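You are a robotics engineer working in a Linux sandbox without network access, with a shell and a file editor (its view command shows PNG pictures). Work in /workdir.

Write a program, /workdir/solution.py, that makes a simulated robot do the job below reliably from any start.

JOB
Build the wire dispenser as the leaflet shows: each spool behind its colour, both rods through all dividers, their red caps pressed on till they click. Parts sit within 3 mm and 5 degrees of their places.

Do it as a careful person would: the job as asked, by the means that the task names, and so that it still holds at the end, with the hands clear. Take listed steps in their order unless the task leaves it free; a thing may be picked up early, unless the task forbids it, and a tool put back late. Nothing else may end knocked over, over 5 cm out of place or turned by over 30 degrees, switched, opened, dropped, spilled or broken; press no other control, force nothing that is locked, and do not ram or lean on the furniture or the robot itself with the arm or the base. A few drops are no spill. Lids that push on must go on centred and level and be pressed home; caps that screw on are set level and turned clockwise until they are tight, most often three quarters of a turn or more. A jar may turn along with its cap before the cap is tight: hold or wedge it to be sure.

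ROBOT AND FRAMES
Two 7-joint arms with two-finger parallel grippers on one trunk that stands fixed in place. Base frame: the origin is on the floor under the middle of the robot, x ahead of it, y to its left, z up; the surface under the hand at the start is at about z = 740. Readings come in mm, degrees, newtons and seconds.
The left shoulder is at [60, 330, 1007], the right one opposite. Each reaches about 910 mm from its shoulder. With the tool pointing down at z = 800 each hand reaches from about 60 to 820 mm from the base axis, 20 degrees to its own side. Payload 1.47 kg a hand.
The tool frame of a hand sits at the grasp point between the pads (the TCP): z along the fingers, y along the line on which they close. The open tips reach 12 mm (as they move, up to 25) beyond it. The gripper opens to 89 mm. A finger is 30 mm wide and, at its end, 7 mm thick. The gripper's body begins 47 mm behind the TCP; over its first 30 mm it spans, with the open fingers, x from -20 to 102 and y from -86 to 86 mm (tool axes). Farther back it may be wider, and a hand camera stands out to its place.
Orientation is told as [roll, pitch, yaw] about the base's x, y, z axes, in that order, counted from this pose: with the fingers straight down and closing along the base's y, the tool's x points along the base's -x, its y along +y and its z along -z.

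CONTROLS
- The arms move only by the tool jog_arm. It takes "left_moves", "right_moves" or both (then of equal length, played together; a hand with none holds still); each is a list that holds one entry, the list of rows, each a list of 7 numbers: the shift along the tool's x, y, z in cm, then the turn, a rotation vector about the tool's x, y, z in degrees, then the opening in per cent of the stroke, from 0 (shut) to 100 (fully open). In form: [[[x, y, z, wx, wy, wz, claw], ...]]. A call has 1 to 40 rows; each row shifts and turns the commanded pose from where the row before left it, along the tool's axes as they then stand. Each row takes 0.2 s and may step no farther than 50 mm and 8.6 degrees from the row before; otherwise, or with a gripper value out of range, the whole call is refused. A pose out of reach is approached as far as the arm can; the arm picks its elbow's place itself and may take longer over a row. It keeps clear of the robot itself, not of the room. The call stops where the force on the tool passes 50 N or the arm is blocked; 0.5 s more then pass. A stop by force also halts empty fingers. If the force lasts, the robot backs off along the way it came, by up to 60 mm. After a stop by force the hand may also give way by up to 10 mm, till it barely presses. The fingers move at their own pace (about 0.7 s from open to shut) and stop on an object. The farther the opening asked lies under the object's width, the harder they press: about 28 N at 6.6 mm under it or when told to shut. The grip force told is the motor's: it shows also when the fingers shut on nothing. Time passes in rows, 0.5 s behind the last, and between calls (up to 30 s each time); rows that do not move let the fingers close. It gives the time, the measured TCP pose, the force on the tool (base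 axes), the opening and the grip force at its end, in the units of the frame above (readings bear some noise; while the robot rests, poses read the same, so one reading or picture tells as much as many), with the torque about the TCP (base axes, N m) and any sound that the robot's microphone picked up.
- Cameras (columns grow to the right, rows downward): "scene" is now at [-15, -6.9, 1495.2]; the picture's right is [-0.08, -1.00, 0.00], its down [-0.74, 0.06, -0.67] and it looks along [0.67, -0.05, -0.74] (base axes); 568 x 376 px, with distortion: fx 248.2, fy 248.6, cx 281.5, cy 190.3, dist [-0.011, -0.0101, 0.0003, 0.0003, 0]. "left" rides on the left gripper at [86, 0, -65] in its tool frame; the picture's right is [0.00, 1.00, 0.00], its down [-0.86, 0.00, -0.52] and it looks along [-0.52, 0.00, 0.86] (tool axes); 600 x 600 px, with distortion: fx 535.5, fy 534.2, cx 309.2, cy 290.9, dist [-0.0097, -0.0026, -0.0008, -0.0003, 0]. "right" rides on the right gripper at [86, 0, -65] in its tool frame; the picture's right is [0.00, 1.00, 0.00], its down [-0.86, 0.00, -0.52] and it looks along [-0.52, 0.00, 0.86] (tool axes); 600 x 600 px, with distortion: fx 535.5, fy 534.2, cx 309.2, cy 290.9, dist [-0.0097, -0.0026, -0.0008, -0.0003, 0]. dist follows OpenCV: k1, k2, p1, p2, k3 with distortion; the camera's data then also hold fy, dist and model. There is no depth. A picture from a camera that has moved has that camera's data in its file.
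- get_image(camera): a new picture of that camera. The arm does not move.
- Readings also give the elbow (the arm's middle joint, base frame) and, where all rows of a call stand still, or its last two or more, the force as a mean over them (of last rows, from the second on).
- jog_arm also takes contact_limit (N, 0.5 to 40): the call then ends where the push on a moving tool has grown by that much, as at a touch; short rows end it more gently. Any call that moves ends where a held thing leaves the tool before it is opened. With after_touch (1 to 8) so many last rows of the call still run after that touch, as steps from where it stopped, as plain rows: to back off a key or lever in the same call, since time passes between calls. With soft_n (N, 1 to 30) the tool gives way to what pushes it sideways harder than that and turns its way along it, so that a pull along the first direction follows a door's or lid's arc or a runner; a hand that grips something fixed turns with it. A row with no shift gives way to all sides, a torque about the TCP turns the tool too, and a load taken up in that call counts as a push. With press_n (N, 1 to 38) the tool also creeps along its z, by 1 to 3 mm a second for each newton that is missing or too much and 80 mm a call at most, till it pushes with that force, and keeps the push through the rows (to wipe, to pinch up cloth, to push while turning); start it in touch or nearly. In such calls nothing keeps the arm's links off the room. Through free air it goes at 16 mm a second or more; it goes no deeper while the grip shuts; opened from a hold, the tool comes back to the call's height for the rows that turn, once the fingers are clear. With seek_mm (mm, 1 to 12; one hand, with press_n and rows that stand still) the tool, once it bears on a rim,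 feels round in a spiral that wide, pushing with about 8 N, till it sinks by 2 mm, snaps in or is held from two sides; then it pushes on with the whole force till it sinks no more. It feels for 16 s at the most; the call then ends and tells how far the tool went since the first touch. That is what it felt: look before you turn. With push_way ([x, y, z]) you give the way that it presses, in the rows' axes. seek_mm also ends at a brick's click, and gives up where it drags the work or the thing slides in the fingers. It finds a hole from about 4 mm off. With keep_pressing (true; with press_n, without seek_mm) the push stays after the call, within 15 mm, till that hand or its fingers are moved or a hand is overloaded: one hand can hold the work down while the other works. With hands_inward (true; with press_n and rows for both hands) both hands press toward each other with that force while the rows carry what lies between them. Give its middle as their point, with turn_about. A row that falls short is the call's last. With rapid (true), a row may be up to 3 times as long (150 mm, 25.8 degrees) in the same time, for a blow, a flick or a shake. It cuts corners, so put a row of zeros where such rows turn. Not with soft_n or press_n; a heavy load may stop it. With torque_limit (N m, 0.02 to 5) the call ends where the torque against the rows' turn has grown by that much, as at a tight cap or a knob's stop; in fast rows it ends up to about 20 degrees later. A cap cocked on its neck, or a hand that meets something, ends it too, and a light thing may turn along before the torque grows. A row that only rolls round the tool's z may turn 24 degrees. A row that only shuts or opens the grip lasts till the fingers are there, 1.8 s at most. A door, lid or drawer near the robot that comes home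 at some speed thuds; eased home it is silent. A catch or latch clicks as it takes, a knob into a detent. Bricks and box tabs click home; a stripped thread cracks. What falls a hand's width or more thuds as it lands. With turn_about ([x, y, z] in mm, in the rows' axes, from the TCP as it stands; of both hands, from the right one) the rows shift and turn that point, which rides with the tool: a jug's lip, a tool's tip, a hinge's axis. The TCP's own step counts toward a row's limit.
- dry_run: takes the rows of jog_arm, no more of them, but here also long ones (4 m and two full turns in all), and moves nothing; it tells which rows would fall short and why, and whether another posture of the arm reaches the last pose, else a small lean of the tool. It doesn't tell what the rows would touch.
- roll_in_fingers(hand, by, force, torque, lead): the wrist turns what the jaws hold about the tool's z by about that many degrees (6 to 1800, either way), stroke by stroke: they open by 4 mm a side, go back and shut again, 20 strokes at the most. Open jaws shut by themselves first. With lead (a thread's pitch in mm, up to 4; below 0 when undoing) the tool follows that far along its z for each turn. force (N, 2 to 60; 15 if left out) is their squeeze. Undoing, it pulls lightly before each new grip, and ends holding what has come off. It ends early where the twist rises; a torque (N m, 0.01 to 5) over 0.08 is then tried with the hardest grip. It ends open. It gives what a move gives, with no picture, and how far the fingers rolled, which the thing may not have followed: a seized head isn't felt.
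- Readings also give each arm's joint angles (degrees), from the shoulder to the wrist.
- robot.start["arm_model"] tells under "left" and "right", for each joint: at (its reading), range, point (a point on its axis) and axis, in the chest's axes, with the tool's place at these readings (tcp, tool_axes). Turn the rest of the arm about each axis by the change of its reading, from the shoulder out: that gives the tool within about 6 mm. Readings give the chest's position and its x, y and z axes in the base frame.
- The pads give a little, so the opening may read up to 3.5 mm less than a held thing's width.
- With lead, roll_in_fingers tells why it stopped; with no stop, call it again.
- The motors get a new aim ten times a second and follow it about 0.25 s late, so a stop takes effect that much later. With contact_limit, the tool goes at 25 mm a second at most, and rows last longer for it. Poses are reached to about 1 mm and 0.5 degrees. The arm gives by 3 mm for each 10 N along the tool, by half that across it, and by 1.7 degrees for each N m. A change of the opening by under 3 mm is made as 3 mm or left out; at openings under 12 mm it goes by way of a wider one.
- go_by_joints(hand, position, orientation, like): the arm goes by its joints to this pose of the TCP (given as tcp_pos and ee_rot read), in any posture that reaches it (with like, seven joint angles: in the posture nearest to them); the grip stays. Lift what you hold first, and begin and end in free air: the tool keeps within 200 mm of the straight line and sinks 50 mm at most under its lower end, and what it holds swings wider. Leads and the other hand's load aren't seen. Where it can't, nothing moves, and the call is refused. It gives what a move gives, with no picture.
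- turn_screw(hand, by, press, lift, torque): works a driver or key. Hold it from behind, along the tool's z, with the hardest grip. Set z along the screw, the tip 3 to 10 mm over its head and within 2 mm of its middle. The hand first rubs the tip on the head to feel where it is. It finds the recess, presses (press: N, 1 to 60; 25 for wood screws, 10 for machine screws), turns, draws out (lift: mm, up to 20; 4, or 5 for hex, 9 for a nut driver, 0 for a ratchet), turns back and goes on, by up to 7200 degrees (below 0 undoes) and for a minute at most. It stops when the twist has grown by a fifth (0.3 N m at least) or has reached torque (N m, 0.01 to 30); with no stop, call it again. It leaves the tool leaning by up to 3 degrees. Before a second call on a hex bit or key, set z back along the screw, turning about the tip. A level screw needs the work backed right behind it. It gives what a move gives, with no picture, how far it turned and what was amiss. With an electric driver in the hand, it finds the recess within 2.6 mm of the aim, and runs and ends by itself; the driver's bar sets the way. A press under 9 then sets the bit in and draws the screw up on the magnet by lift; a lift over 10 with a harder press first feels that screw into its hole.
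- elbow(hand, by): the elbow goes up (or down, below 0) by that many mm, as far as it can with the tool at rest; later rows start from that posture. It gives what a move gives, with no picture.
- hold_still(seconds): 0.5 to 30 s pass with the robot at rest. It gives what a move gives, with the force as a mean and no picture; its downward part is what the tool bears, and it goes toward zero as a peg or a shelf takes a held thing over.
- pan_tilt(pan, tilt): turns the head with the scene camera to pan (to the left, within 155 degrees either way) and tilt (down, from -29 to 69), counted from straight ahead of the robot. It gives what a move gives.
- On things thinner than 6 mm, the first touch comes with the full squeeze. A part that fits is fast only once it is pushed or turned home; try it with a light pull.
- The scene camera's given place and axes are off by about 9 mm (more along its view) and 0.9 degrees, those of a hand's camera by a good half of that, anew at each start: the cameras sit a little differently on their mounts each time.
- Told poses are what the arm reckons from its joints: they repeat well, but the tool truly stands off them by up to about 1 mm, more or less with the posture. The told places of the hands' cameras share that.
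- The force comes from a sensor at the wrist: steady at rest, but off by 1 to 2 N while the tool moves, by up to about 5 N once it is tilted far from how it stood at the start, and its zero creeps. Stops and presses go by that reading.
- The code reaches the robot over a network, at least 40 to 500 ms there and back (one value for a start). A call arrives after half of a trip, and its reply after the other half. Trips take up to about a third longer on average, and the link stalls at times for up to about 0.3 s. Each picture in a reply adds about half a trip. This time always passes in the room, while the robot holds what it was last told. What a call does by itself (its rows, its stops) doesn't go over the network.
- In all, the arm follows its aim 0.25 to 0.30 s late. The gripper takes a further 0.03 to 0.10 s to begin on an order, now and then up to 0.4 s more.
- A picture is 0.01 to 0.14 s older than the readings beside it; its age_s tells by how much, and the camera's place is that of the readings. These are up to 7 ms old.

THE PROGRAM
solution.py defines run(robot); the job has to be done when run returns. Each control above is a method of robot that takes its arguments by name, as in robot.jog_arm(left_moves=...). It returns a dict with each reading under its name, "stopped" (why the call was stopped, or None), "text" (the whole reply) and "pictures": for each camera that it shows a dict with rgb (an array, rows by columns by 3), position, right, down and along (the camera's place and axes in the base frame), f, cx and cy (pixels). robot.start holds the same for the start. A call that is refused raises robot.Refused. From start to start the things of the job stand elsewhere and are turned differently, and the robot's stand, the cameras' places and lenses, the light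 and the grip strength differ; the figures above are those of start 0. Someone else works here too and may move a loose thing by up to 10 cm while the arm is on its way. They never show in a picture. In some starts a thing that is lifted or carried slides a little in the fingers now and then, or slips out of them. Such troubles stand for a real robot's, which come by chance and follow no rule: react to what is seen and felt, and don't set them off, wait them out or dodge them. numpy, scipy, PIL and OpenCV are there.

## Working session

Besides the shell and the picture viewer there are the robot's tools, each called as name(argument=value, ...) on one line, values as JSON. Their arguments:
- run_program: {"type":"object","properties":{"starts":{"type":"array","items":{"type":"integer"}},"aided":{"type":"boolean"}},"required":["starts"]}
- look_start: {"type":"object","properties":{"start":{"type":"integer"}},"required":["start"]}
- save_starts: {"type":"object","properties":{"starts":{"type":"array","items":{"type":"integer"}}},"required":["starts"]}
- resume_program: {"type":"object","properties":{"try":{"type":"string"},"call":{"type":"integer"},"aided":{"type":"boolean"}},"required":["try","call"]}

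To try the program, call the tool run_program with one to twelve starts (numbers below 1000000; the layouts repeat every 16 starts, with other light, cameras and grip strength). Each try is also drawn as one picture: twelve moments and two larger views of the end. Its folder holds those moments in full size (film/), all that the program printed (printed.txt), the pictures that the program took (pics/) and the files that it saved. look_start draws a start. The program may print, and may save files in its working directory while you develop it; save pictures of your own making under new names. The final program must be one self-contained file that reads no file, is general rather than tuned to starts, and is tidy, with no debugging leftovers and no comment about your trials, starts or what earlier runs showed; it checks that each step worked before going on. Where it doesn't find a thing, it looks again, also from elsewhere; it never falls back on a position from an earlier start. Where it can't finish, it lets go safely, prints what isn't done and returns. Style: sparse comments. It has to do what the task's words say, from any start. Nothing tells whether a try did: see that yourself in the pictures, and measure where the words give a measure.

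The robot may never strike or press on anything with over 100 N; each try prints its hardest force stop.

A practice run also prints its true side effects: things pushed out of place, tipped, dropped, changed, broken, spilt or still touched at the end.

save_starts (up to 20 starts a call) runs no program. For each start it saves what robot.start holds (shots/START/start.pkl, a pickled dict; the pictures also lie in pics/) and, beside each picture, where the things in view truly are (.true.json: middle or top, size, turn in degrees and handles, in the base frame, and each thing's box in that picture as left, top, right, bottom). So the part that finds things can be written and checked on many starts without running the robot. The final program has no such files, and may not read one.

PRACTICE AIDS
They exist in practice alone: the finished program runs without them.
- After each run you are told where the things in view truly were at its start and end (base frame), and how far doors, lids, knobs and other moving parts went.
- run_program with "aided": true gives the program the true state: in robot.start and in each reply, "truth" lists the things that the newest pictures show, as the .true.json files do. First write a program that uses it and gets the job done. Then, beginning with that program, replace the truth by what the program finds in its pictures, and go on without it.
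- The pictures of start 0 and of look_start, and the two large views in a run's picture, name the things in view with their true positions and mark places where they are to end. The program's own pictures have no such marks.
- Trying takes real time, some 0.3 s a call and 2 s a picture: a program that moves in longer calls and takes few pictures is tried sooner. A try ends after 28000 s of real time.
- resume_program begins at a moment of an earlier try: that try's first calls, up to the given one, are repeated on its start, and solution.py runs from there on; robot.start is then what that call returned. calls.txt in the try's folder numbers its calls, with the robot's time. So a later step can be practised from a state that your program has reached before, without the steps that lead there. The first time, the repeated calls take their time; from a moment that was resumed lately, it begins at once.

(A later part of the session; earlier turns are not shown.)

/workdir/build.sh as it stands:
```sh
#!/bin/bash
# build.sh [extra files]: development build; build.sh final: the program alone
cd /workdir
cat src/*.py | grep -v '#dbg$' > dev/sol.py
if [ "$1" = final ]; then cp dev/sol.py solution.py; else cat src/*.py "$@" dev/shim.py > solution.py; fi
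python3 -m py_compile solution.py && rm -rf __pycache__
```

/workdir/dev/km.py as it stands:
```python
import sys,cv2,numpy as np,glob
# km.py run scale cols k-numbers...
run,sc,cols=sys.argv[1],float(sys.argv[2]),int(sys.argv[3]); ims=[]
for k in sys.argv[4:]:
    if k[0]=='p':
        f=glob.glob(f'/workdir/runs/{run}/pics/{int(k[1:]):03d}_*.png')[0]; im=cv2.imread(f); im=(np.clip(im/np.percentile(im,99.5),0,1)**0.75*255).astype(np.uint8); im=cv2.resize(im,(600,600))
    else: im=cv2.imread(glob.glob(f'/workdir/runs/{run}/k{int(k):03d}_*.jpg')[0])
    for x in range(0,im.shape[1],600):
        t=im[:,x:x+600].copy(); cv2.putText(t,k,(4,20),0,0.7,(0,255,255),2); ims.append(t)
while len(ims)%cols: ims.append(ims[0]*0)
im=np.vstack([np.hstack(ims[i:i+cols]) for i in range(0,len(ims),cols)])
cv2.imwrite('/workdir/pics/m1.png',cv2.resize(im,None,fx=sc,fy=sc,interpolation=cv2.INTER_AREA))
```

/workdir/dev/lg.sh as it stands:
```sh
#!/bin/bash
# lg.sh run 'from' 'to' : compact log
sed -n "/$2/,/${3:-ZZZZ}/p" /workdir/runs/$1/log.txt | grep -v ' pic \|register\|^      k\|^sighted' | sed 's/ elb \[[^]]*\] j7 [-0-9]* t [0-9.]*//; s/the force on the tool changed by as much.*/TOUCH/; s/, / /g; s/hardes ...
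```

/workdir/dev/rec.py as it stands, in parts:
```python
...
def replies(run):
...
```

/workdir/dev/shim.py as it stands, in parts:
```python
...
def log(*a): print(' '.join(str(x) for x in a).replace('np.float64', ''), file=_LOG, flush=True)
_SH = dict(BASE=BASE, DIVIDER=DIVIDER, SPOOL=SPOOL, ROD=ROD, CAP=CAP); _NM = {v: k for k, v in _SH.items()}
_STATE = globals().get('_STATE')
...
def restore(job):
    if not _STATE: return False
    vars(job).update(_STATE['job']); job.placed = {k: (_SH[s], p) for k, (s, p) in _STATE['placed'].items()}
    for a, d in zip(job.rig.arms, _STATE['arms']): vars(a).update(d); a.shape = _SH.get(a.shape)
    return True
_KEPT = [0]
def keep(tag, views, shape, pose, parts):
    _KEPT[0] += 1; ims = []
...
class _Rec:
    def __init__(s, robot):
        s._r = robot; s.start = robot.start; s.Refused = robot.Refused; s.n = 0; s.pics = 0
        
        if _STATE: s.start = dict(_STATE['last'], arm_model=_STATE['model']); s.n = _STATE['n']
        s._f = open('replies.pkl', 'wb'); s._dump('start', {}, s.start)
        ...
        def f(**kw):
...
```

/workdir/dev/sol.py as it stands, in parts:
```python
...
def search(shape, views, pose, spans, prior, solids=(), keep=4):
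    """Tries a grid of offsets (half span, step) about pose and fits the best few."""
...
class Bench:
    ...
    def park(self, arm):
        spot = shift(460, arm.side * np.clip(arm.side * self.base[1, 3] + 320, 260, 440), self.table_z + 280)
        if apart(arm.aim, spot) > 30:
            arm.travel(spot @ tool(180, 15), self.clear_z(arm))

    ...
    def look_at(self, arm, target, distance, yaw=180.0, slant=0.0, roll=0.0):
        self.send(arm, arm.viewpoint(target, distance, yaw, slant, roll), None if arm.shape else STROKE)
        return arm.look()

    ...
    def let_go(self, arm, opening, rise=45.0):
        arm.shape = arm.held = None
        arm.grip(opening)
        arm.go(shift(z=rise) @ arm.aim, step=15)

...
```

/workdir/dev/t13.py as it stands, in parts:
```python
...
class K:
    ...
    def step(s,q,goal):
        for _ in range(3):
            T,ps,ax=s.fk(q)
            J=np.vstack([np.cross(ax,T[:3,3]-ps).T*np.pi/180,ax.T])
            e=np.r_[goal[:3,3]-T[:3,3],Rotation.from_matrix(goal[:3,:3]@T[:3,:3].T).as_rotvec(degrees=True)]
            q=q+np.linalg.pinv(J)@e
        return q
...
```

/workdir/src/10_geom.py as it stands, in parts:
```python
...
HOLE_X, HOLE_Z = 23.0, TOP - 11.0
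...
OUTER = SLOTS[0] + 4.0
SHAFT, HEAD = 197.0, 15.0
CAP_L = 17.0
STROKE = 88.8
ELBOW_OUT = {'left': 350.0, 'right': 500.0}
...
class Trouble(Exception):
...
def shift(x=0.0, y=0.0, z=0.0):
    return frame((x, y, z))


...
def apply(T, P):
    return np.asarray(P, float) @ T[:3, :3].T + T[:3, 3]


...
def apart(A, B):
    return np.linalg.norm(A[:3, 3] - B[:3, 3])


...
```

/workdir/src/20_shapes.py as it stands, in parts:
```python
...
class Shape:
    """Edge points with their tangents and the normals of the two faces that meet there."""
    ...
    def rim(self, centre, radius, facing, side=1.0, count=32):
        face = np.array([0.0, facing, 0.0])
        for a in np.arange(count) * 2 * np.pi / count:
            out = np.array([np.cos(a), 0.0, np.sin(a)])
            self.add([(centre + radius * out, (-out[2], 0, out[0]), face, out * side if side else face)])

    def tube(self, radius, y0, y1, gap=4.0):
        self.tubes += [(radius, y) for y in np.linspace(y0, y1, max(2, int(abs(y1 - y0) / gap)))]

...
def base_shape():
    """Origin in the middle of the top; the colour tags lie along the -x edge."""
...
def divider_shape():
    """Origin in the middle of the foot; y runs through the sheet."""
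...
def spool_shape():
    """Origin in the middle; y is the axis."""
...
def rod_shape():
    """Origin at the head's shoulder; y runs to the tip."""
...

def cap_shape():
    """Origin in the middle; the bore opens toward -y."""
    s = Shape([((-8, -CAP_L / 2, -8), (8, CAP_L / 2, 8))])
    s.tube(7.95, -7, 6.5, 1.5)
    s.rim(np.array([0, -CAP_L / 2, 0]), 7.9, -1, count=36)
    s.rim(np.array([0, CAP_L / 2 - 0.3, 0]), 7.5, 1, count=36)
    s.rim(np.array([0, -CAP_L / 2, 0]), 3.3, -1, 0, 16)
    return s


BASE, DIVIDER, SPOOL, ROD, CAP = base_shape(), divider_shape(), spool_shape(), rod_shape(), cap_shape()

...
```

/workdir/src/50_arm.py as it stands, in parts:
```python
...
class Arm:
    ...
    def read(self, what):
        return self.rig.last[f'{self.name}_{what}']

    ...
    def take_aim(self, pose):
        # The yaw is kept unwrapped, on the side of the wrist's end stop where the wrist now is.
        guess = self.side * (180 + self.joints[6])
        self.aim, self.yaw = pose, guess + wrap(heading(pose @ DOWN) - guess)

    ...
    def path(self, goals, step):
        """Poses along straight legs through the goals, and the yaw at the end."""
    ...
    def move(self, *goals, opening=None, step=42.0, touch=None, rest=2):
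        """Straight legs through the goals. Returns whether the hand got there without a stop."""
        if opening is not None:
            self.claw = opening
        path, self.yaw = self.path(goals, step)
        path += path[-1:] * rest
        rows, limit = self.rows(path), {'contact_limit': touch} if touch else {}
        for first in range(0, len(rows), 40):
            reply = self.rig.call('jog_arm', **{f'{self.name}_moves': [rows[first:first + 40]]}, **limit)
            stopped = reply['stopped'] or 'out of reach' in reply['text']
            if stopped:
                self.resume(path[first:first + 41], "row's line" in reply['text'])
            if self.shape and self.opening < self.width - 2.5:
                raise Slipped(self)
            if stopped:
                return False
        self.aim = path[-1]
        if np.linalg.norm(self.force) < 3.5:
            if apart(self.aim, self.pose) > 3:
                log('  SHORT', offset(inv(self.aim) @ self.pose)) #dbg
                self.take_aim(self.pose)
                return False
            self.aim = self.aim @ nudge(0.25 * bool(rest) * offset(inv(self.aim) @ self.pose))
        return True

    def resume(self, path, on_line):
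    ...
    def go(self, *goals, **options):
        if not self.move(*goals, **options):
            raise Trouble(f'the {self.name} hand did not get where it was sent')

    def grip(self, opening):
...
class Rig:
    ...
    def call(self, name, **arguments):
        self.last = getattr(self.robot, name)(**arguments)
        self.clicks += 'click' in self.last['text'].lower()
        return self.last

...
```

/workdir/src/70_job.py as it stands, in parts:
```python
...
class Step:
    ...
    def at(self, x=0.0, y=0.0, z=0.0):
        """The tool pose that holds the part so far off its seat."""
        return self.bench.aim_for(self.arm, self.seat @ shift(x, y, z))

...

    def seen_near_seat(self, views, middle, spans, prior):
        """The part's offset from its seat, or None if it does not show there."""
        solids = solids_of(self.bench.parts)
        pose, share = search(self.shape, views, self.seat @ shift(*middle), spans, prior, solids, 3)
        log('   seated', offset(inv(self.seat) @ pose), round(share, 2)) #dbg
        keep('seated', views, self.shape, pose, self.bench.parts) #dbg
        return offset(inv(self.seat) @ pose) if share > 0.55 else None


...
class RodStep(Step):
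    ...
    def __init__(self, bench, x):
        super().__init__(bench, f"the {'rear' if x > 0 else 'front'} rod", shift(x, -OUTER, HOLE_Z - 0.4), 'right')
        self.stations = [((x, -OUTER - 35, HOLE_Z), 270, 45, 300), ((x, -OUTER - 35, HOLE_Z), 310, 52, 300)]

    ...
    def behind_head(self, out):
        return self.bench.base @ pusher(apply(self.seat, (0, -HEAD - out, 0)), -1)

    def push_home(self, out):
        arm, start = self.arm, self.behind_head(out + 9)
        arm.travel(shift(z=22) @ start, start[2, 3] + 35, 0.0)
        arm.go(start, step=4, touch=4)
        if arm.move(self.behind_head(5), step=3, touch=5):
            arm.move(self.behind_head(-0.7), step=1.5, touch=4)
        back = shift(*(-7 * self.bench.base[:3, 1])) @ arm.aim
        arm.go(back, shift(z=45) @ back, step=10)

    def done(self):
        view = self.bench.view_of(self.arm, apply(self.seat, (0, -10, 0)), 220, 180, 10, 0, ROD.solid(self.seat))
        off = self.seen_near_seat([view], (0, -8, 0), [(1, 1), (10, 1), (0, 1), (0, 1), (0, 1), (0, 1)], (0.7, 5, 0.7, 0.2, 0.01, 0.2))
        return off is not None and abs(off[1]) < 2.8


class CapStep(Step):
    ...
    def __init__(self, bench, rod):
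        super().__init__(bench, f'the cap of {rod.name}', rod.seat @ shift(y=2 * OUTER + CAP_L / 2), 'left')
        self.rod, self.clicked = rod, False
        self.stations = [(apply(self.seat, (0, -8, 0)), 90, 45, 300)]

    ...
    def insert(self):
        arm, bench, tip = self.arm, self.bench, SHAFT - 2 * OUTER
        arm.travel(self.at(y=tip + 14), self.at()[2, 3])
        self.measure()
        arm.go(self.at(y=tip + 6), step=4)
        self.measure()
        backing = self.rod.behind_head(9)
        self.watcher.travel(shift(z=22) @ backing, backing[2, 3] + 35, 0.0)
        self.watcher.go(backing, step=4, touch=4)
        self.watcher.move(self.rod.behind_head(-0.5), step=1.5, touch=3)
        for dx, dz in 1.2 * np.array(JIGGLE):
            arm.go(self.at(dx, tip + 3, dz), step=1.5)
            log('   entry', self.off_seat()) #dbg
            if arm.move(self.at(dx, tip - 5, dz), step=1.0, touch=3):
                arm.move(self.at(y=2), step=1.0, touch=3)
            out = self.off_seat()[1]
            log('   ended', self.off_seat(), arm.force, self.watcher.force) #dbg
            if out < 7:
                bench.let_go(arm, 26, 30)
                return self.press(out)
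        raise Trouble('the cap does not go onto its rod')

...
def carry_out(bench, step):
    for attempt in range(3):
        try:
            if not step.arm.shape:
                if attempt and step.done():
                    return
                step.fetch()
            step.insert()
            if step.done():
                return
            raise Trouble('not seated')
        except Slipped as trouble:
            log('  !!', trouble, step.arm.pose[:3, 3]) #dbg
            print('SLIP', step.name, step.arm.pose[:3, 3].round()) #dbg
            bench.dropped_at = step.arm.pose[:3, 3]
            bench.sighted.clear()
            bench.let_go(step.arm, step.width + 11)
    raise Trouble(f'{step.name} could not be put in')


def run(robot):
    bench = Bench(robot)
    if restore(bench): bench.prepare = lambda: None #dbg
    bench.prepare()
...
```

```bash
cd /workdir && W=200 dev/lg.sh 010_start11 '== the cap of the rear' '#505' | grep -v '^   press' | tail -n 48; echo; tail -n 30 runs/010_start2/log.txt | cut -c1-240; grep -n -i 'sound\|click' runs/010_start11/log.txt | head
```

```text
  near [547.34 149.11 756.47   3.86   0.01  -1.07] 1.0
  #469 r [581.5 -177.6 967.7] [-0.1 1.9 131.6] F [0.1 -0.2 0.0] op 88.8 0.1 
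  #470 r [610.9 -141.3 988.9] [-0.1 -13.9 89.7] F [0.2 -0.1 0.3] op 88.8 0.1 
  #471 l [548.2 156.6 823.6] [0.0 3.8 -91.0] F [-0.6 0.4 0.2] op 26.7 0.0 
  hover [547.43 149.52 758.61   4.46  -0.02  -0.33] [1.   0.96]
  #473 l [547.3 158.8 794.2] [0.0 0.3 -90.4] F [-0.6 0.0 0.2] op 26.7 0.0 
  #474 l [547.5 158.6 780.7] [0.0 0.3 -90.4] F [-0.6 0.2 0.2] op 26.7 0.1 
  #475 l [547.5 158.7 780.7] [0.0 -0.2 -90.4] F [-0.6 0.3 0.1] op 16.0 27.8 
  #476 l [547.3 158.8 798.7] [0.0 -0.2 -90.4] F [-0.8 0.4 -0.1] op 16.0 28.3 
  #477 l [547.5 158.4 841.1] [-0.1 -0.2 -90.4] F [-0.6 0.2 0.2] op 16.0 28.0 
  #478 l [612.5 17.0 840.2] [0.1 0.0 -90.1] F [-0.8 0.2 0.0] op 16.0 27.4 
   held [-0.31  0.14 -0.18  2.03 -0.01  0.41] at [ 23.39 127.25  55.95   2.23  -0.11   0.39] [(0.85) (0.74)]
  #481 l [612.4 10.7 841.4] [-0.1 -2.3 -90.5] F [-0.7 0.4 0.1] op 16.0 27.8 
   held [ 0.75  0.12 -0.16  0.09  0.    0.17] at [ 23.93 120.21  57.37   0.02   0.1    0.13] [(0.82) (0.73)]
  #484 r [611.6 -249.0 857.0] [0.2 -0.3 90.0] F [0.1 0.1 -0.1] op 0.0 21.6 
  #485 r [611.3 -248.9 836.0] [0.2 -0.3 90.0] F [0.3 -0.1 -0.1] op 0.0 21.8 
  #486 r [611.5 -240.0 835.3] [0.2 -0.3 90.0] F [0.8 -1.2 -0.2] op 0.0 22.2 
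  #487 l [611.3 7.5 840.5] [-0.1 -2.3 -90.5] F [-0.6 0.4 0.0] op 16.0 27.5 
   entry [-0.17 17.02 -0.13]
  #488 l [611.3 0.0 840.9] [-0.1 -2.3 -90.5] F [-0.7 0.6 -0.1] op 16.0 28.0 
  #489 l [612.3 -5.9 840.7] [-0.1 -2.2 -90.4] F [-0.7 3.1 0.3] op 16.0 27.6 
   ended [0.84 3.65 0.05] [-0.7  3.1  0.3] [ 0.2 -3.  -0.3]
  #490 l [612.0 -7.7 841.6] [-0.1 -2.1 -90.4] F [-0.6 0.4 0.2] op 25.6 0.1 
  #491 l [611.2 -7.3 871.1] [-0.2 -2.1 -90.5] F [-0.8 0.4 0.0] op 25.6 0.1 
  #492 l [611.7 15.9 858.4] [0.0 -0.1 -90.0] F [-0.6 0.2 0.1] op 0.0 22.4 
  #493 l [612.1 15.0 835.8] [0.0 -0.2 -90.0] F [-0.6 0.5 0.2] op 0.0 22.4 
  #494 l [612.4 8.1 835.5] [0.0 -0.1 -90.0] F [-0.8 2.2 0.1] op 0.0 21.9 
  #495 l [612.5 7.8 835.5] [0.0 0.1 -89.9] F [-1.1 5.6 0.8] op 0.0 21.8 
  #495 r [611.8 -240.4 835.7] [0.3 0.2 89.8] F [-0.4 -5.0 -0.2] op 0.0 22.1 
  #496 l [612.4 7.4 835.5] [0.0 0.3 -89.8] F [-1.8 8.3 1.5] op 0.0 22.1 
  #496 r [611.9 -241.0 835.4] [-0.2 0.1 89.9] F [0.1 -7.7 -0.2] op 0.0 22.4 
  #497 l [612.7 7.1 835.6] [0.0 0.5 -89.7] F [-3.2 12.0 2.7] op 0.0 22.0 
  #497 r [612.1 -241.1 835.3] [-0.1 0.3 89.8] F [-0.7 -11.0 1.1] op 0.0 22.0 
  #498 l [612.6 7.4 835.4] [-0.1 0.3 -89.8] F [-2.7 14.7 2.9] op 0.0 22.0 
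  #498 r [612.3 -240.8 835.4] [0.4 0.2 90.1] F [-0.2 -13.8 -0.3] op 0.0 21.6 
  #499 l [612.9 7.4 835.5] [0.2 0.3 -89.7] F [-3.6 17.0 3.9] op 0.0 22.0 
  #499 r [612.1 -240.8 835.4] [0.0 0.2 89.8] F [-0.5 -16.6 0.0] op 0.0 22.1 
  #500 l [612.9 7.4 835.4] [-0.1 0.2 -89.8] F [-3.6 20.9 4.8] op 0.0 22.0 
  #500 r [612.0 -240.6 835.4] [0.0 0.4 89.6] F [-0.4 -20.2 0.0] op 0.0 21.7 
  #501 l [612.6 7.2 835.3] [-0.1 0.3 -89.7] F [-4.0 23.1 5.3] op 0.0 22.0 
  #501 r [612.7 -240.8 835.4] [0.1 0.3 90.0] F [-1.2 -22.1 0.6] op 0.0 22.1 
  #502 l [612.7 7.3 835.4] [0.2 0.4 -89.8] F [-3.9 26.3 5.1] op 0.0 21.3 
  #502 r [612.5 -240.6 835.4] [0.0 0.5 89.8] F [-0.5 -25.5 0.8] op 0.0 22.3 
  #503 l [613.0 6.2 835.6] [0.0 0.2 -90.2] F [-4.1 28.8 5.7] op 0.0 22.3 heard: snap
  #503 r [612.5 -240.8 835.3] [0.0 0.2 89.8] F [-0.9 -27.9 0.9] op 0.0 22.3 heard: snap
  #504 l [613.4 6.5 835.6] [-0.1 0.1 -89.9] F [-4.3 31.4 7.3] op 0.0 22.6 
  #504 r [612.0 -240.6 835.5] [0.0 0.4 89.6] F [-0.4 -31.1 0.9] op 0.0 22.4 
  #505 l [613.5 6.1 835.7] [-0.1 0.3 -89.8] F [-5.0 35.1 8.3] op 0.0 21.5 

      k015
  #162 l [583.2, -88.0, 853.3] [0.4, 9.6, 179.5] F [0.4, 0.5, -0.3] op 7.9 27.6 elb [220, 166, 1196] j7 39 t 236.8 
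   entry [-0.64 -0.36 16.33]
  #163 l [583.4, -87.4, 845.4] [0.4, 9.6, 179.6] F [0.8, -0.2, -0.2] op 7.9 27.9 elb [222, 165, 1195] j7 39 t 239.1 
  #164 l [583.5, -87.6, 838.0] [0.3, 9.8, 179.6] F [-1.6, 1.0, 4.3] op 7.9 28.2 elb [223, 164, 1192] j7 39 t 241.5 
   ended [-0.03  0.2   1.05]
  #165 l [583.6, -87.5, 838.1] [0.4, 9.7, 179.6] F [0.3, 0.1, 0.2] op 19.1 0.1 elb [222, 164, 1193] j7 39 t 243.3 
  SHORT [ 0.41  0.08 -3.11  0.09  0.02  0.26]
  #166 l [583.4, -87.7, 880.0] [0.5, 9.8, -179.9] F [0.4, 0.1, 0.0] op 19.1 0.1 elb [216, 172, 1204] j7 39 t 245.1 
  SHORT [-0.72  0.18  3.02 -0.02  0.1  -0.49]
Traceback (most recent call last):
  File "solution.py", line 1536, in run
    try: _run(_Rec(robot))
         ~~~~^^^^^^^^^^^^^
  File "solution.py", line 1476, in run
    carry_out(bench, step)
    ~~~~~~~~~^^^^^^^^^^^^^
  File "solution.py", line 1456, in carry_out
    step.insert()
    ~~~~~~~~~~~^^
  File "solution.py", line 1271, in insert
    return self.bench.let_go(arm, 19)
           ~~~~~~~~~~~~~~~~~^^^^^^^^^
  File "solution.py", line 1102, in let_go
    arm.go(shift(z=rise) @ arm.aim, step=15)
    ~~~~~~^^^^^^^^^^^^^^^^^^^^^^^^^^^^^^^^^^
  File "solution.py", line 863, in go
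    raise Trouble(f'the {self.name} hand did not get where it was sent')
<run_path>.Trouble: the left hand did not get where it was sent
```

```bash
cd /workdir && ls runs/010_start13/k0* | tail -2; python3 dev/km.py 010_start11 1 2 56 57
```

```text
runs/010_start13/k050_measure.jpg
runs/010_start13/k051_seated.jpg
```

View /workdir/runs/010_start11/film.png

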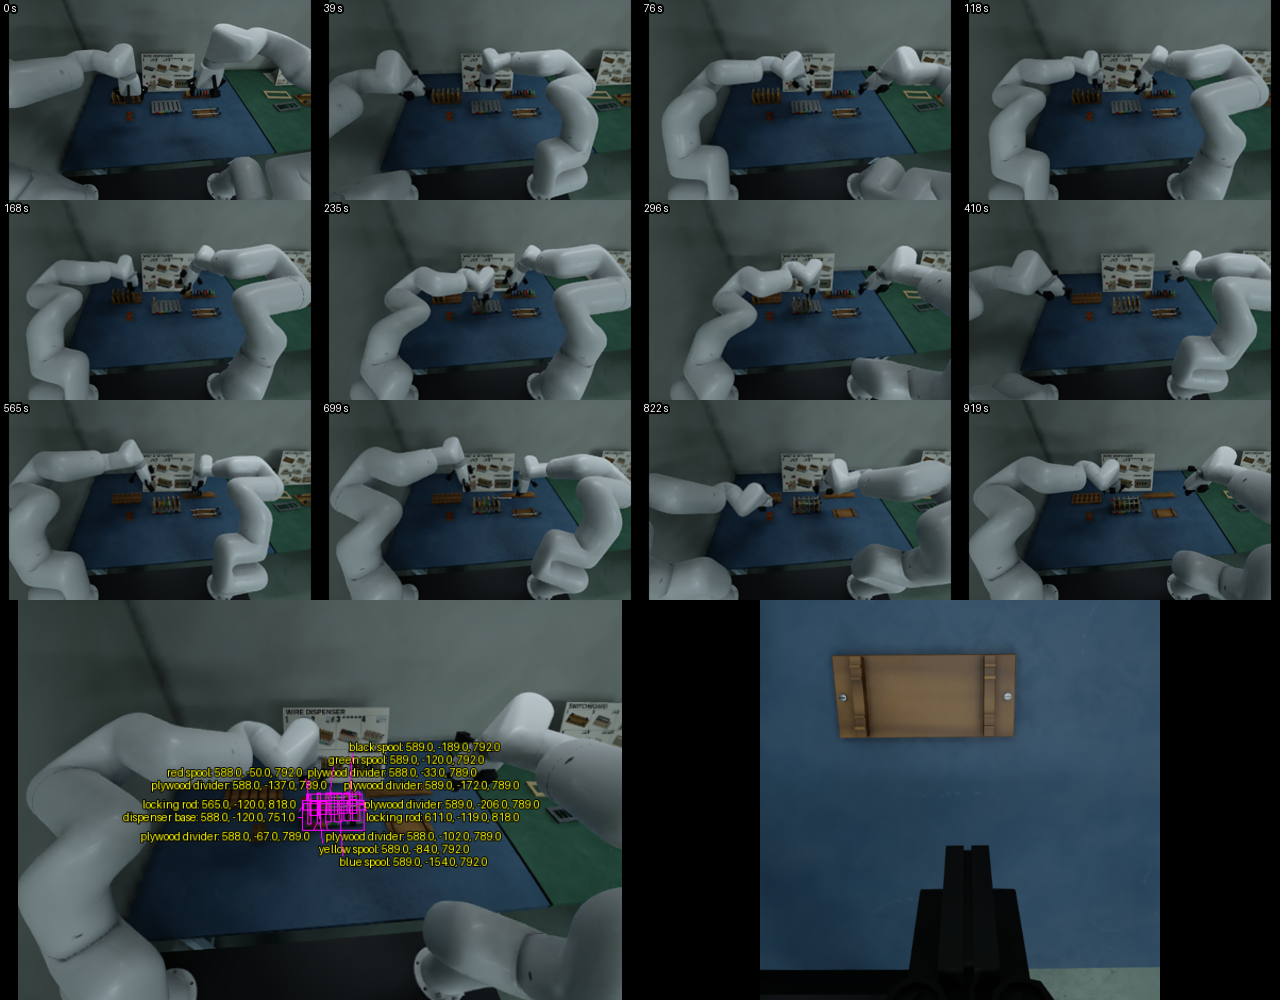

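```bash
cd /workdir && python3 dev/km.py 010_start13 1 1 51; cp pics/m1.png pics/m2.png; python3 dev/km.py 010_start11 1 1 57; python3 -c "
import cv2,numpy as np
cv2.imwrite('pics/m1.png',np.hstack([cv2.imread('pics/m1.png'),cv2.imread('pics/m2.png')]))"; cat runs/010_start11/printed.txt | tail -40 | cut -c1-400
```

```text
FAILED Trouble('not seated')
```

View /workdir/pics/m1.png

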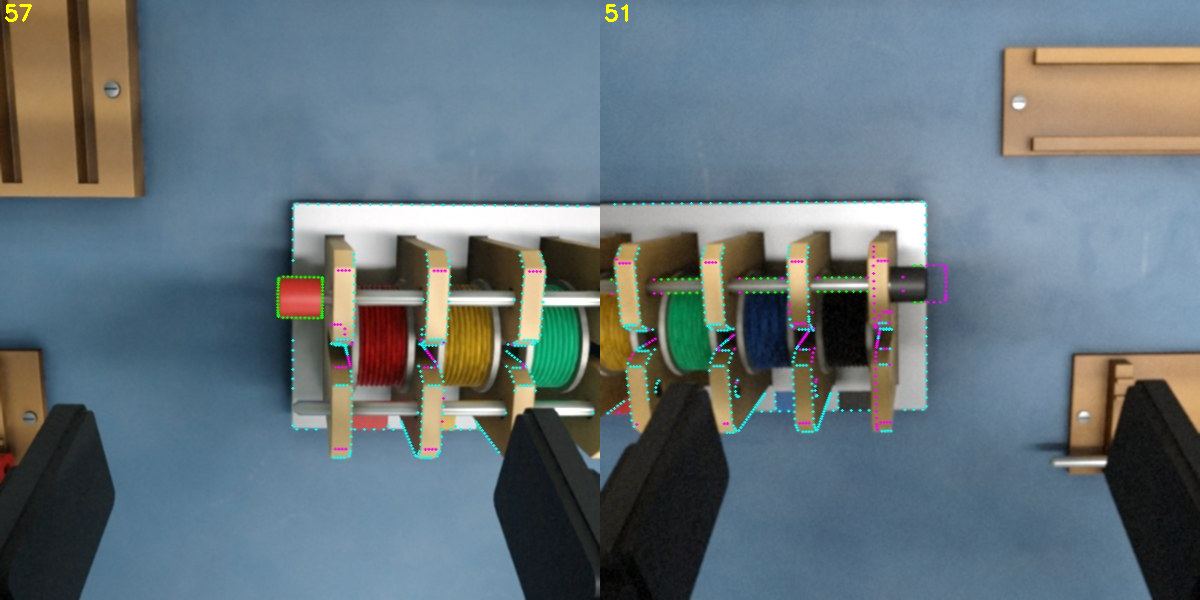

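```bash
cd /workdir && python3 - <<'E'
import re
s=open('dev/shim.py').read()
s=s.replace("""    for a, d in zip(job.rig.arms, _STATE['arms']): vars(a).update(d); a.shape = _SH.get(a.shape)
""","""    for a, d in zip(job.rig.arms, _STATE['arms']):
        vars(a).update(d); a.shape = _SH.get(a.shape)
        if _STATE['at'] != _STATE['n']: a.take_aim(a.pose); a.claw = 0.0 if a.read('grip_force') > 10 else min(a.opening, STROKE)
""")
s=s.replace("if _STATE: s.start = dict(_STATE['last'], arm_model=_STATE['model']); s.n = _STATE['n']","if _STATE: s.start = dict(_STATE['last'], **{k: v for k, v in robot.start.items() if k != 'pictures'}); s.start['arm_model'] = _STATE['model']; s.n = _STATE['at']")
open('dev/shim.py','w').write(s)
E
cat > resume.sh <<'E'
#!/bin/bash
# resume.sh run call [extra files]: development build that starts from the last saved state before that call
cd /workdir; r=$1; n=$2; shift; shift
python3 - $r $n > /tmp/state.py <<'P'
import sys,glob,pickle
r,n=sys.argv[1],int(sys.argv[2])
k=max(m for m in (int(f.split('_')[-1][:-4]) for f in glob.glob(f'runs/{r}/state_*.pkl')) if m<=n)
print('import pickle as _p\n_STATE = _p.loads(%r); _STATE["at"] = %d' % (open(f'runs/{r}/state_{k}.pkl','rb').read(), n))
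P
./build.sh "$@" /tmp/state.py
E
cat > /tmp/x.py <<'E'
def run(robot):
    b = Bench(robot); restore(b)
    b.park(b.left)
    v = b.look_at(b.right, apply(b.base, (0, 0, 50)), 235, 180, 5)
    import pickle; pickle.dump((v.pose, v.focal, v.centre, v.dist, b.base), open('cam.pkl', 'wb'))
E
./resume.sh 010_start11 520 /tmp/x.py; tail -3 runs/010_start11/calls.txt | cut -c1-200
```

```text
519 916.2 s go_by_joints
520 918.6 s jog_arm
521 918.9 s get_image
```

resume_program(try="010_start11", call=520)

```text
start 11: the program ran to its end; ended at 935 s after 8 calls; force stops 0; side effects: none; picture: runs/011_start11/film.png
truly, at the start (base frame, mm): plywood divider middle [698.0, 273.0, 787.0], turned -90.0 degrees; plywood divider middle [698.0, 236.0, 787.0], turned -90.0 degrees; plywood divider middle [698.0, 199.0, 787.0], turned -90.0 degrees; plywood divider middle [698.0, 162.0, 787.0], turned -90.0 degrees; plywood divider middle [698.0, 125.0, 787.0], turned -90.0 degrees; plywood divider middle [698.0, 88.0, 787.0], turned -90.0 degrees; red spool middle [699.0, -460.0, 771.0], turned -180.0 degrees; yellow spool middle [699.0, -310.0, 771.0], turned -180.0 degrees; green spool middle [699.0, -510.0, 771.0], turned -180.0 degrees; blue spool middle [699.0, -360.0, 771.0], turned -180.0 degrees; black spool middle [699.0, -410.0, 771.0], turned -180.0 degrees; locking rod middle [497.0, -405.0, 761.0], turned 0.0 degrees; locking rod middle [539.0, -405.0, 761.0], turned -180.0 degrees; rod cap middle [503.0, 150.0, 758.0], turned -173.0 degrees; rod cap middle [547.0, 150.0, 758.0], turned -173.0 degrees; dispenser base middle [588.0, -120.0, 751.0], turned -90.0 degrees
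truly, at the end (base frame, mm): plywood divider middle [589.0, -206.0, 789.0], turned -90.0 degrees; plywood divider middle [589.0, -172.0, 789.0], turned -90.0 degrees; plywood divider middle [588.0, -137.0, 789.0], turned -90.0 degrees; plywood divider middle [588.0, -102.0, 789.0], turned -90.0 degrees; plywood divider middle [588.0, -67.0, 789.0], turned -90.0 degrees; plywood divider middle [588.0, -33.0, 789.0], turned -90.0 degrees; red spool middle [588.0, -50.0, 792.0], turned -180.0 degrees; yellow spool middle [589.0, -84.0, 792.0], turned -180.0 degrees; green spool middle [589.0, -120.0, 792.0], turned -179.0 degrees; blue spool middle [589.0, -154.0, 792.0], turned -180.0 degrees; black spool middle [589.0, -189.0, 792.0], turned -180.0 degrees; locking rod middle [565.0, -120.0, 818.0], turned 0.0 degrees; locking rod middle [611.0, -119.0, 818.0], turned 180.0 degrees; rod cap middle [503.0, 150.0, 758.0], turned -173.0 degrees; rod cap middle [611.0, -16.0, 818.0], turned 180.0 degrees; dispenser base middle [588.0, -120.0, 751.0], turned -90.0 degrees
```

```bash
cd /workdir && ls runs/011_start11/film runs/011_start11/pics; python3 -c "
import cv2
im=cv2.imread('runs/011_start11/film.png'); print(im.shape)
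cv2.imwrite('pics/m1.png',cv2.resize(im[600:1000,760:1160],None,fx=3,fy=3,interpolation=cv2.INTER_CUBIC))"
```

```text
runs/011_start11/film:
00_0s.png
01_39s.png
02_76s.png
03_118s.png
04_168s.png
05_235s.png
06_296s.png
07_410s.png
08_565s.png
09_699s.png
10_822s.png
11_935s.png

runs/011_start11/pics:
584_right.json
584_right.png
(1000, 1280, 3)
```

View /workdir/pics/m1.png

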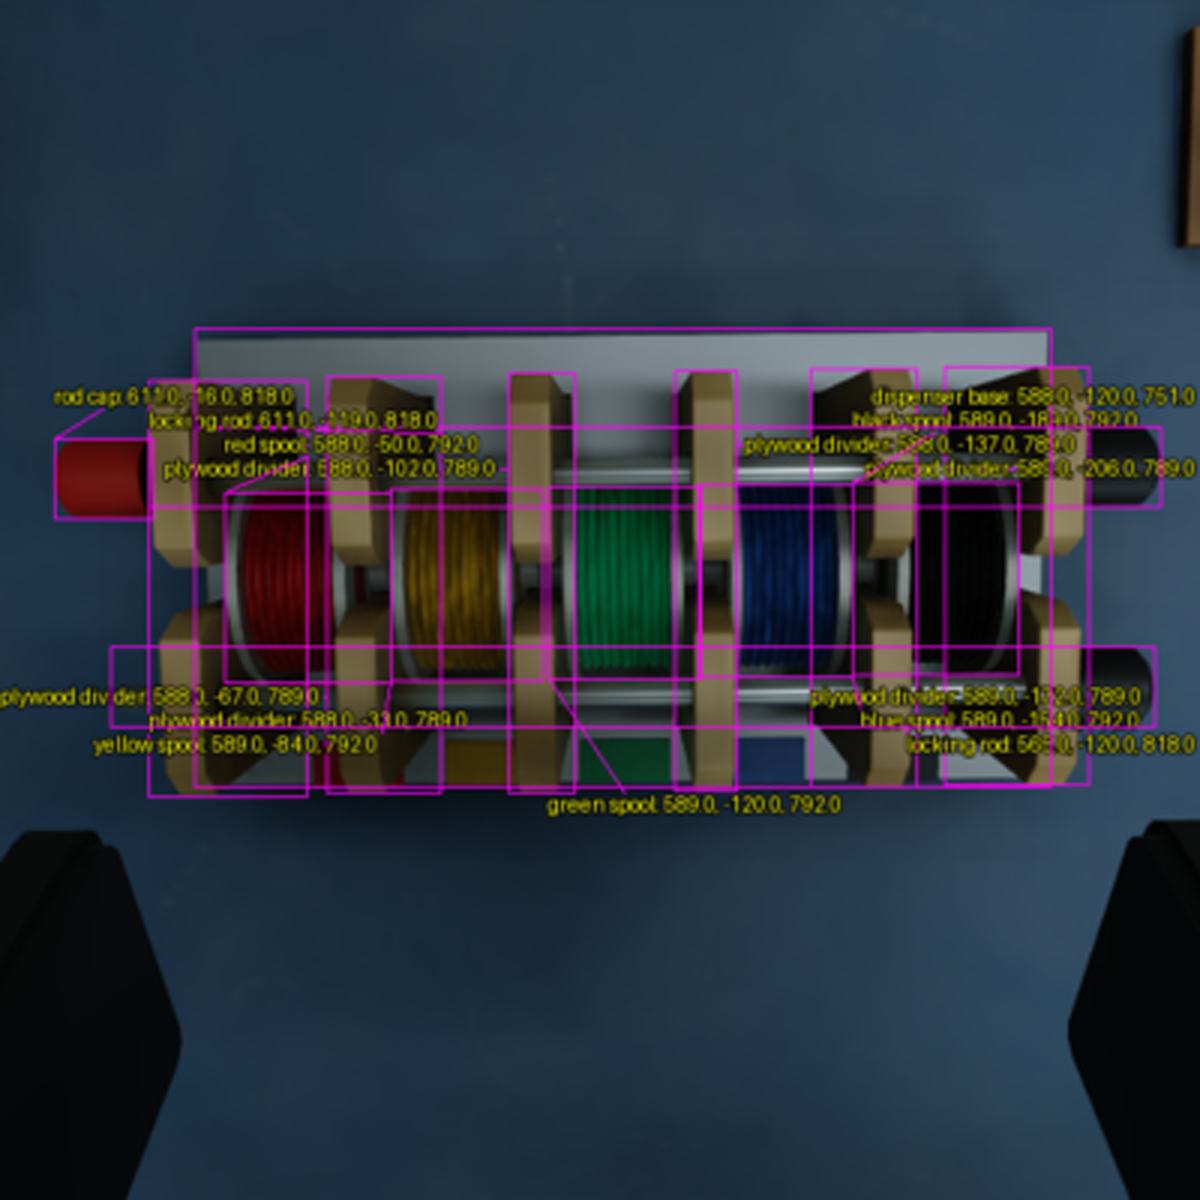

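```bash
cd /workdir && python3 - <<'E'
import pickle,glob,collections
def load(r):
    f=open(f'runs/{r}/replies.pkl','rb'); out=[]
    while True:
        try: out.append(pickle.load(f))
        except EOFError: return out
R=load('010_start11')
print({k:v for k,v in R[503][2].items() if k not in('text',)}); print(R[503][2]['text'])
c=collections.Counter()
for r in glob.glob('runs/*/replies.pkl'):
    for n,kw,rep in load(r.split('/')[1]):
        for l in rep.get('text','').split('\n'):
            if 'heard' in l: c[l]+=1
print(c)
R=load('010_start7')
for i,(n,kw,rep) in enumerate(R):
    if 'left the tool' in rep.get('text',''):
        for j in range(i-3,i+1): print(j,R[j][0],R[j][2].get('time_s'),R[j][2].get('left_tcp_pos'),R[j][2].get('left_opening'),R[j][2].get('left_grip_force'), len(R[j][1].get('left_moves',[[]])[0]))
        print(rep['text'][-300:])
E
grep -n 'left the tool' runs/*/log.txt | cut -c1-150; ls runs
```

```text
{'stopped': None, 'time_s': 887.6, 'left_tcp_pos': [613.0, 6.2, 835.6], 'left_ee_rot': [0.0, 0.2, -90.2], 'left_ft_force': [-4.1, 28.8, 5.7], 'left_mean force': [-4.02, 29.23, 5.47], 'left_torque': [0.31, -0.05, -0.04], 'left_opening': 0.0, 'left_grip_force': 22.3, 'left_joint angles': [8.4, 45.6, 31.6, 79.2, -25.1, 62.3, 133.8], 'left_elbow': [293.9, 267.9, 1179.9], 'right_tcp_pos': [612.5, -240.8, 835.3], 'right_ee_rot': [0.0, 0.2, 89.8], 'right_ft_force': [-0.9, -27.9, 0.9], 'right_mean force': [-0.77, -27.95, 0.81], 'right_torque': [-0.56, 0.07, 0.02], 'right_opening': 0.0, 'right_grip_force': 22.3, 'right_joint angles': [-14.5, 28.5, 26.9, 104.8, -16.5, 50.7, 110.4], 'right_elbow': [241.0, -352.0, 1242.0], "left joints allow a turn about the tool's z of": [320.0, -50.0], "right joints allow a turn about the tool's z of": [70.0, -310.0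], 'chest position': [-0.3, -0.1, 1007.0], 'chest axes': [[1.0, 0.0, 0.0002], [0.0, 1.0, 0.0], [-0.0002, 0.0, 1.0]], 'head pan, tilt': [-5.4, 48.1], 'heard': 'snap', 'pictures': {}}
time_s: 887.6
left_tcp_pos: [613.0, 6.2, 835.6]
left_ee_rot: [0.0, 0.2, -90.2]
left_ft_force: [-4.1, 28.8, 5.7]
left_mean force: [-4.02, 29.23, 5.47]
left_torque: [0.31, -0.05, -0.04]
left_opening: 0.0
left_grip_force: 22.3
left_joint angles: [8.4, 45.6, 31.6, 79.2, -25.1, 62.3, 133.8]
left_elbow: [293.9, 267.9, 1179.9]
right_tcp_pos: [612.5, -240.8, 835.3]
right_ee_rot: [0.0, 0.2, 89.8]
right_ft_force: [-0.9, -27.9, 0.9]
right_mean force: [-0.77, -27.95, 0.81]
right_torque: [-0.56, 0.07, 0.02]
right_opening: 0.0
right_grip_force: 22.3
right_joint angles: [-14.5, 28.5, 26.9, 104.8, -16.5, 50.7, 110.4]
right_elbow: [241.0, -352.0, 1242.0]
left joints allow a turn about the tool's z of: [320.0, -50.0]
right joints allow a turn about the tool's z of: [70.0, -310.0]
chest position: [-0.3, -0.1, 1007.0]
chest axes: [[1.0, 0.0, 0.0002], [0.0, 1.0, 0.0], [-0.0002, 0.0, 1.0]]
head pan, tilt: [-5.4, 48.1]
heard: snap
Counter({'heard: thud': 3, 'heard: snap': 1})
79 jog_arm 139.7 [693.0, 187.3, 836.0] 8.2 28.1 3
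80 jog_arm 141.3 [693.4, 187.4, 853.9] 8.2 28.4 4
81 jog_arm 142.7 [692.8, 188.0, 937.0] 8.2 28.2 2
82 jog_arm 144.4 [604.5, 91.3, 937.4] 0.0 22.9 9
joints allow a turn about the tool's z of: [210.0, -180.0]
chest position: [0.1, 0.1, 1006.9]
chest axes: [[1.0, 0.0, 0.0], [0.0, 1.0, 0.0], [0.0, 0.0, 1.0]]
head pan, tilt: [1.2, 49.9]
heard: thud
stopped in row 5 (left hand): the held thing left the tool; the commanded pose is now the measured one
126 jog_arm 219.9 [693.4, 224.6, 835.8] 18.4 0.0 8
127 jog_arm 221.8 [693.5, 224.5, 835.9] 8.2 27.3 3
128 jog_arm 223.4 [693.3, 224.9, 853.8] 8.2 27.3 4
129 jog_arm 224.8 [693.5, 224.8, 936.9] 0.0 22.9 2
274.1]
left joints allow a turn about the tool's z of: [190.0, -190.0]
chest position: [0.1, 0.1, 1006.9]
chest axes: [[1.0, 0.0, 0.0], [0.0, 1.0, 0.0], [0.0, 0.0, 1.0]]
head pan, tilt: [1.2, 49.9]
stopped in row 2 (left hand): the held thing left the tool; the commanded pose is now the measured one
runs/009_start7/log.txt:207:  #137 l [693.5, 372.9, 857.1] [0.0, 10.1, 179.9] F [0.1, -0.2, -0.3] op 0.0 22.9 elb [256, 341, 1230] j7 -5 t 266.9 stopp
runs/010_start7/log.txt:99:  #82 l [604.5, 91.3, 937.4] [-0.2, 10.1, 179.8] F [-0.2, 0.2, -0.2] op 0.0 22.9 elb [180, 246, 1265] j7 22 t 144.4 heard: 
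runs/010_start7/log.txt:172:  #129 l [693.5, 224.8, 936.9] [-0.2, 9.9, 179.6] F [0.1, -0.1, 0.0] op 0.0 22.9 elb [235, 266, 1238] j7 3 t 224.8 stopped
002_start1
003_start0
004_start0
005_start0
006_start0
007_start0
007_start11
007_start3
007_start6
008_start0
009_start11
009_start3
009_start4
009_start7
010_start11
010_start13
010_start2
010_start7
011_start11
```

```bash
cd /workdir && python3 - <<'E'
def sub(f,a,b,n=1):
    s=open(f).read(); assert s.count(a)>=1,(f,a); open(f,'w').write(s.replace(a,b)) 
sub('src/50_arm.py',"self.clicks += 'click' in self.last['text'].lower()","self.clicks += any(word in str(self.last.get('heard')) for word in ('click', 'snap'))")
sub('src/50_arm.py',"""        self.aim = path[-1]
        if np.linalg.norm(self.force) < 3.5:
""","""        self.aim = path[-1]
        if goals and np.linalg.norm(self.force) < 3.5:
""")
sub('src/50_arm.py',"""        if not self.move(*goals, **options):
            raise Trouble(f'the {self.name} hand did not get where it was sent')
""","""        if self.move(*goals, **options):
            return
        if self.rig.last['stopped'] or apart(self.aim, goals[-1]) > 8 or not self.move(goals[-1], **options):
            raise Trouble(f'the {self.name} hand did not get where it was sent')
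""")
sub('src/20_shapes.py',"""def cap_shape():""","""def head_shape():
    s = Shape([((-8, -HEAD, -8), (8, 0, 8))])
    s.tube(8.0, -HEAD + 2, -2, 1.5)
    s.rim(np.array([0, -HEAD, 0]), 7.6, -1, count=36)
    return s


def cap_shape():""")
sub('src/20_shapes.py',"BASE, DIVIDER, SPOOL, ROD, CAP = base_shape(), divider_shape(), spool_shape(), rod_shape(), cap_shape()","BASE, DIVIDER, SPOOL = base_shape(), divider_shape(), spool_shape()\nROD, ROD_HEAD, CAP = rod_shape(), head_shape(), cap_shape()")
sub('src/10_geom.py',"CAP_L = 17.0\n","CAP_L, BORE = 17.0, 11.5\nEND_PLAY = 0.8\n")
sub('src/70_job.py',"shift(x, -OUTER, HOLE_Z - 0.4), 'right')","shift(x, -OUTER - END_PLAY, HOLE_Z - 0.4), 'right')")
sub('src/70_job.py',"arm.move(self.behind_head(-0.7), step=1.5, touch=4)","arm.move(self.behind_head(0), step=1.5, touch=4)")
sub('src/70_job.py',"self.watcher.move(self.rod.behind_head(-0.5), step=1.5, touch=3)","self.watcher.move(self.rod.behind_head(0), step=1.5, touch=3)")
sub('src/70_job.py',"rod.seat @ shift(y=2 * OUTER + CAP_L / 2), 'left')","rod.seat @ shift(y=SHAFT - BORE + CAP_L / 2), 'left')")
sub('src/70_job.py',"arm, bench, tip = self.arm, self.bench, SHAFT - 2 * OUTER","arm, bench, tip = self.arm, self.bench, BORE")
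sub('src/70_job.py',"arm.move(self.at(y=2), step=1.0, touch=3)","arm.move(self.at(y=0), step=1.0, touch=3)")
sub('src/70_job.py',"if out < 7:","if out < 4.5:")
sub('src/70_job.py',"""    def seen_near_seat(self, views, middle, spans, prior):""","""    def seen_near_seat(self, views, middle, spans, prior, shape=None):""")
sub('src/70_job.py',"pose, share = search(self.shape, views, self.seat @ shift(*middle), spans, prior, solids, 3)","pose, share = search(shape or self.shape, views, self.seat @ shift(*middle), spans, prior, solids, 3)")
sub('src/70_job.py',"keep('seated', views, self.shape, pose","keep('seated', views, shape or self.shape, pose")
sub('src/70_job.py',"(0.7, 5, 0.7, 0.2, 0.01, 0.2))","(0.7, 5, 0.7, 0.2, 0.01, 0.2), ROD_HEAD)")
sub('src/70_job.py',"""            bench.let_go(step.arm, step.width + 11)
""","""            bench.let_go(step.arm, step.width + 11)
            for yaw, slant in ((180, 0), (180, 25), (130, 20)): bench.look_at(step.arm, (*bench.dropped_at[:2], 760), 330, yaw * step.arm.side, slant) #dbg
        except Trouble as trouble:
            log('  !!', repr(trouble)) #dbg
            print('TROUBLE', step.name, trouble) #dbg
            step.arm.move(shift(z=50) @ step.arm.aim)
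""")
E
./build.sh
```

```text
(no output)
```

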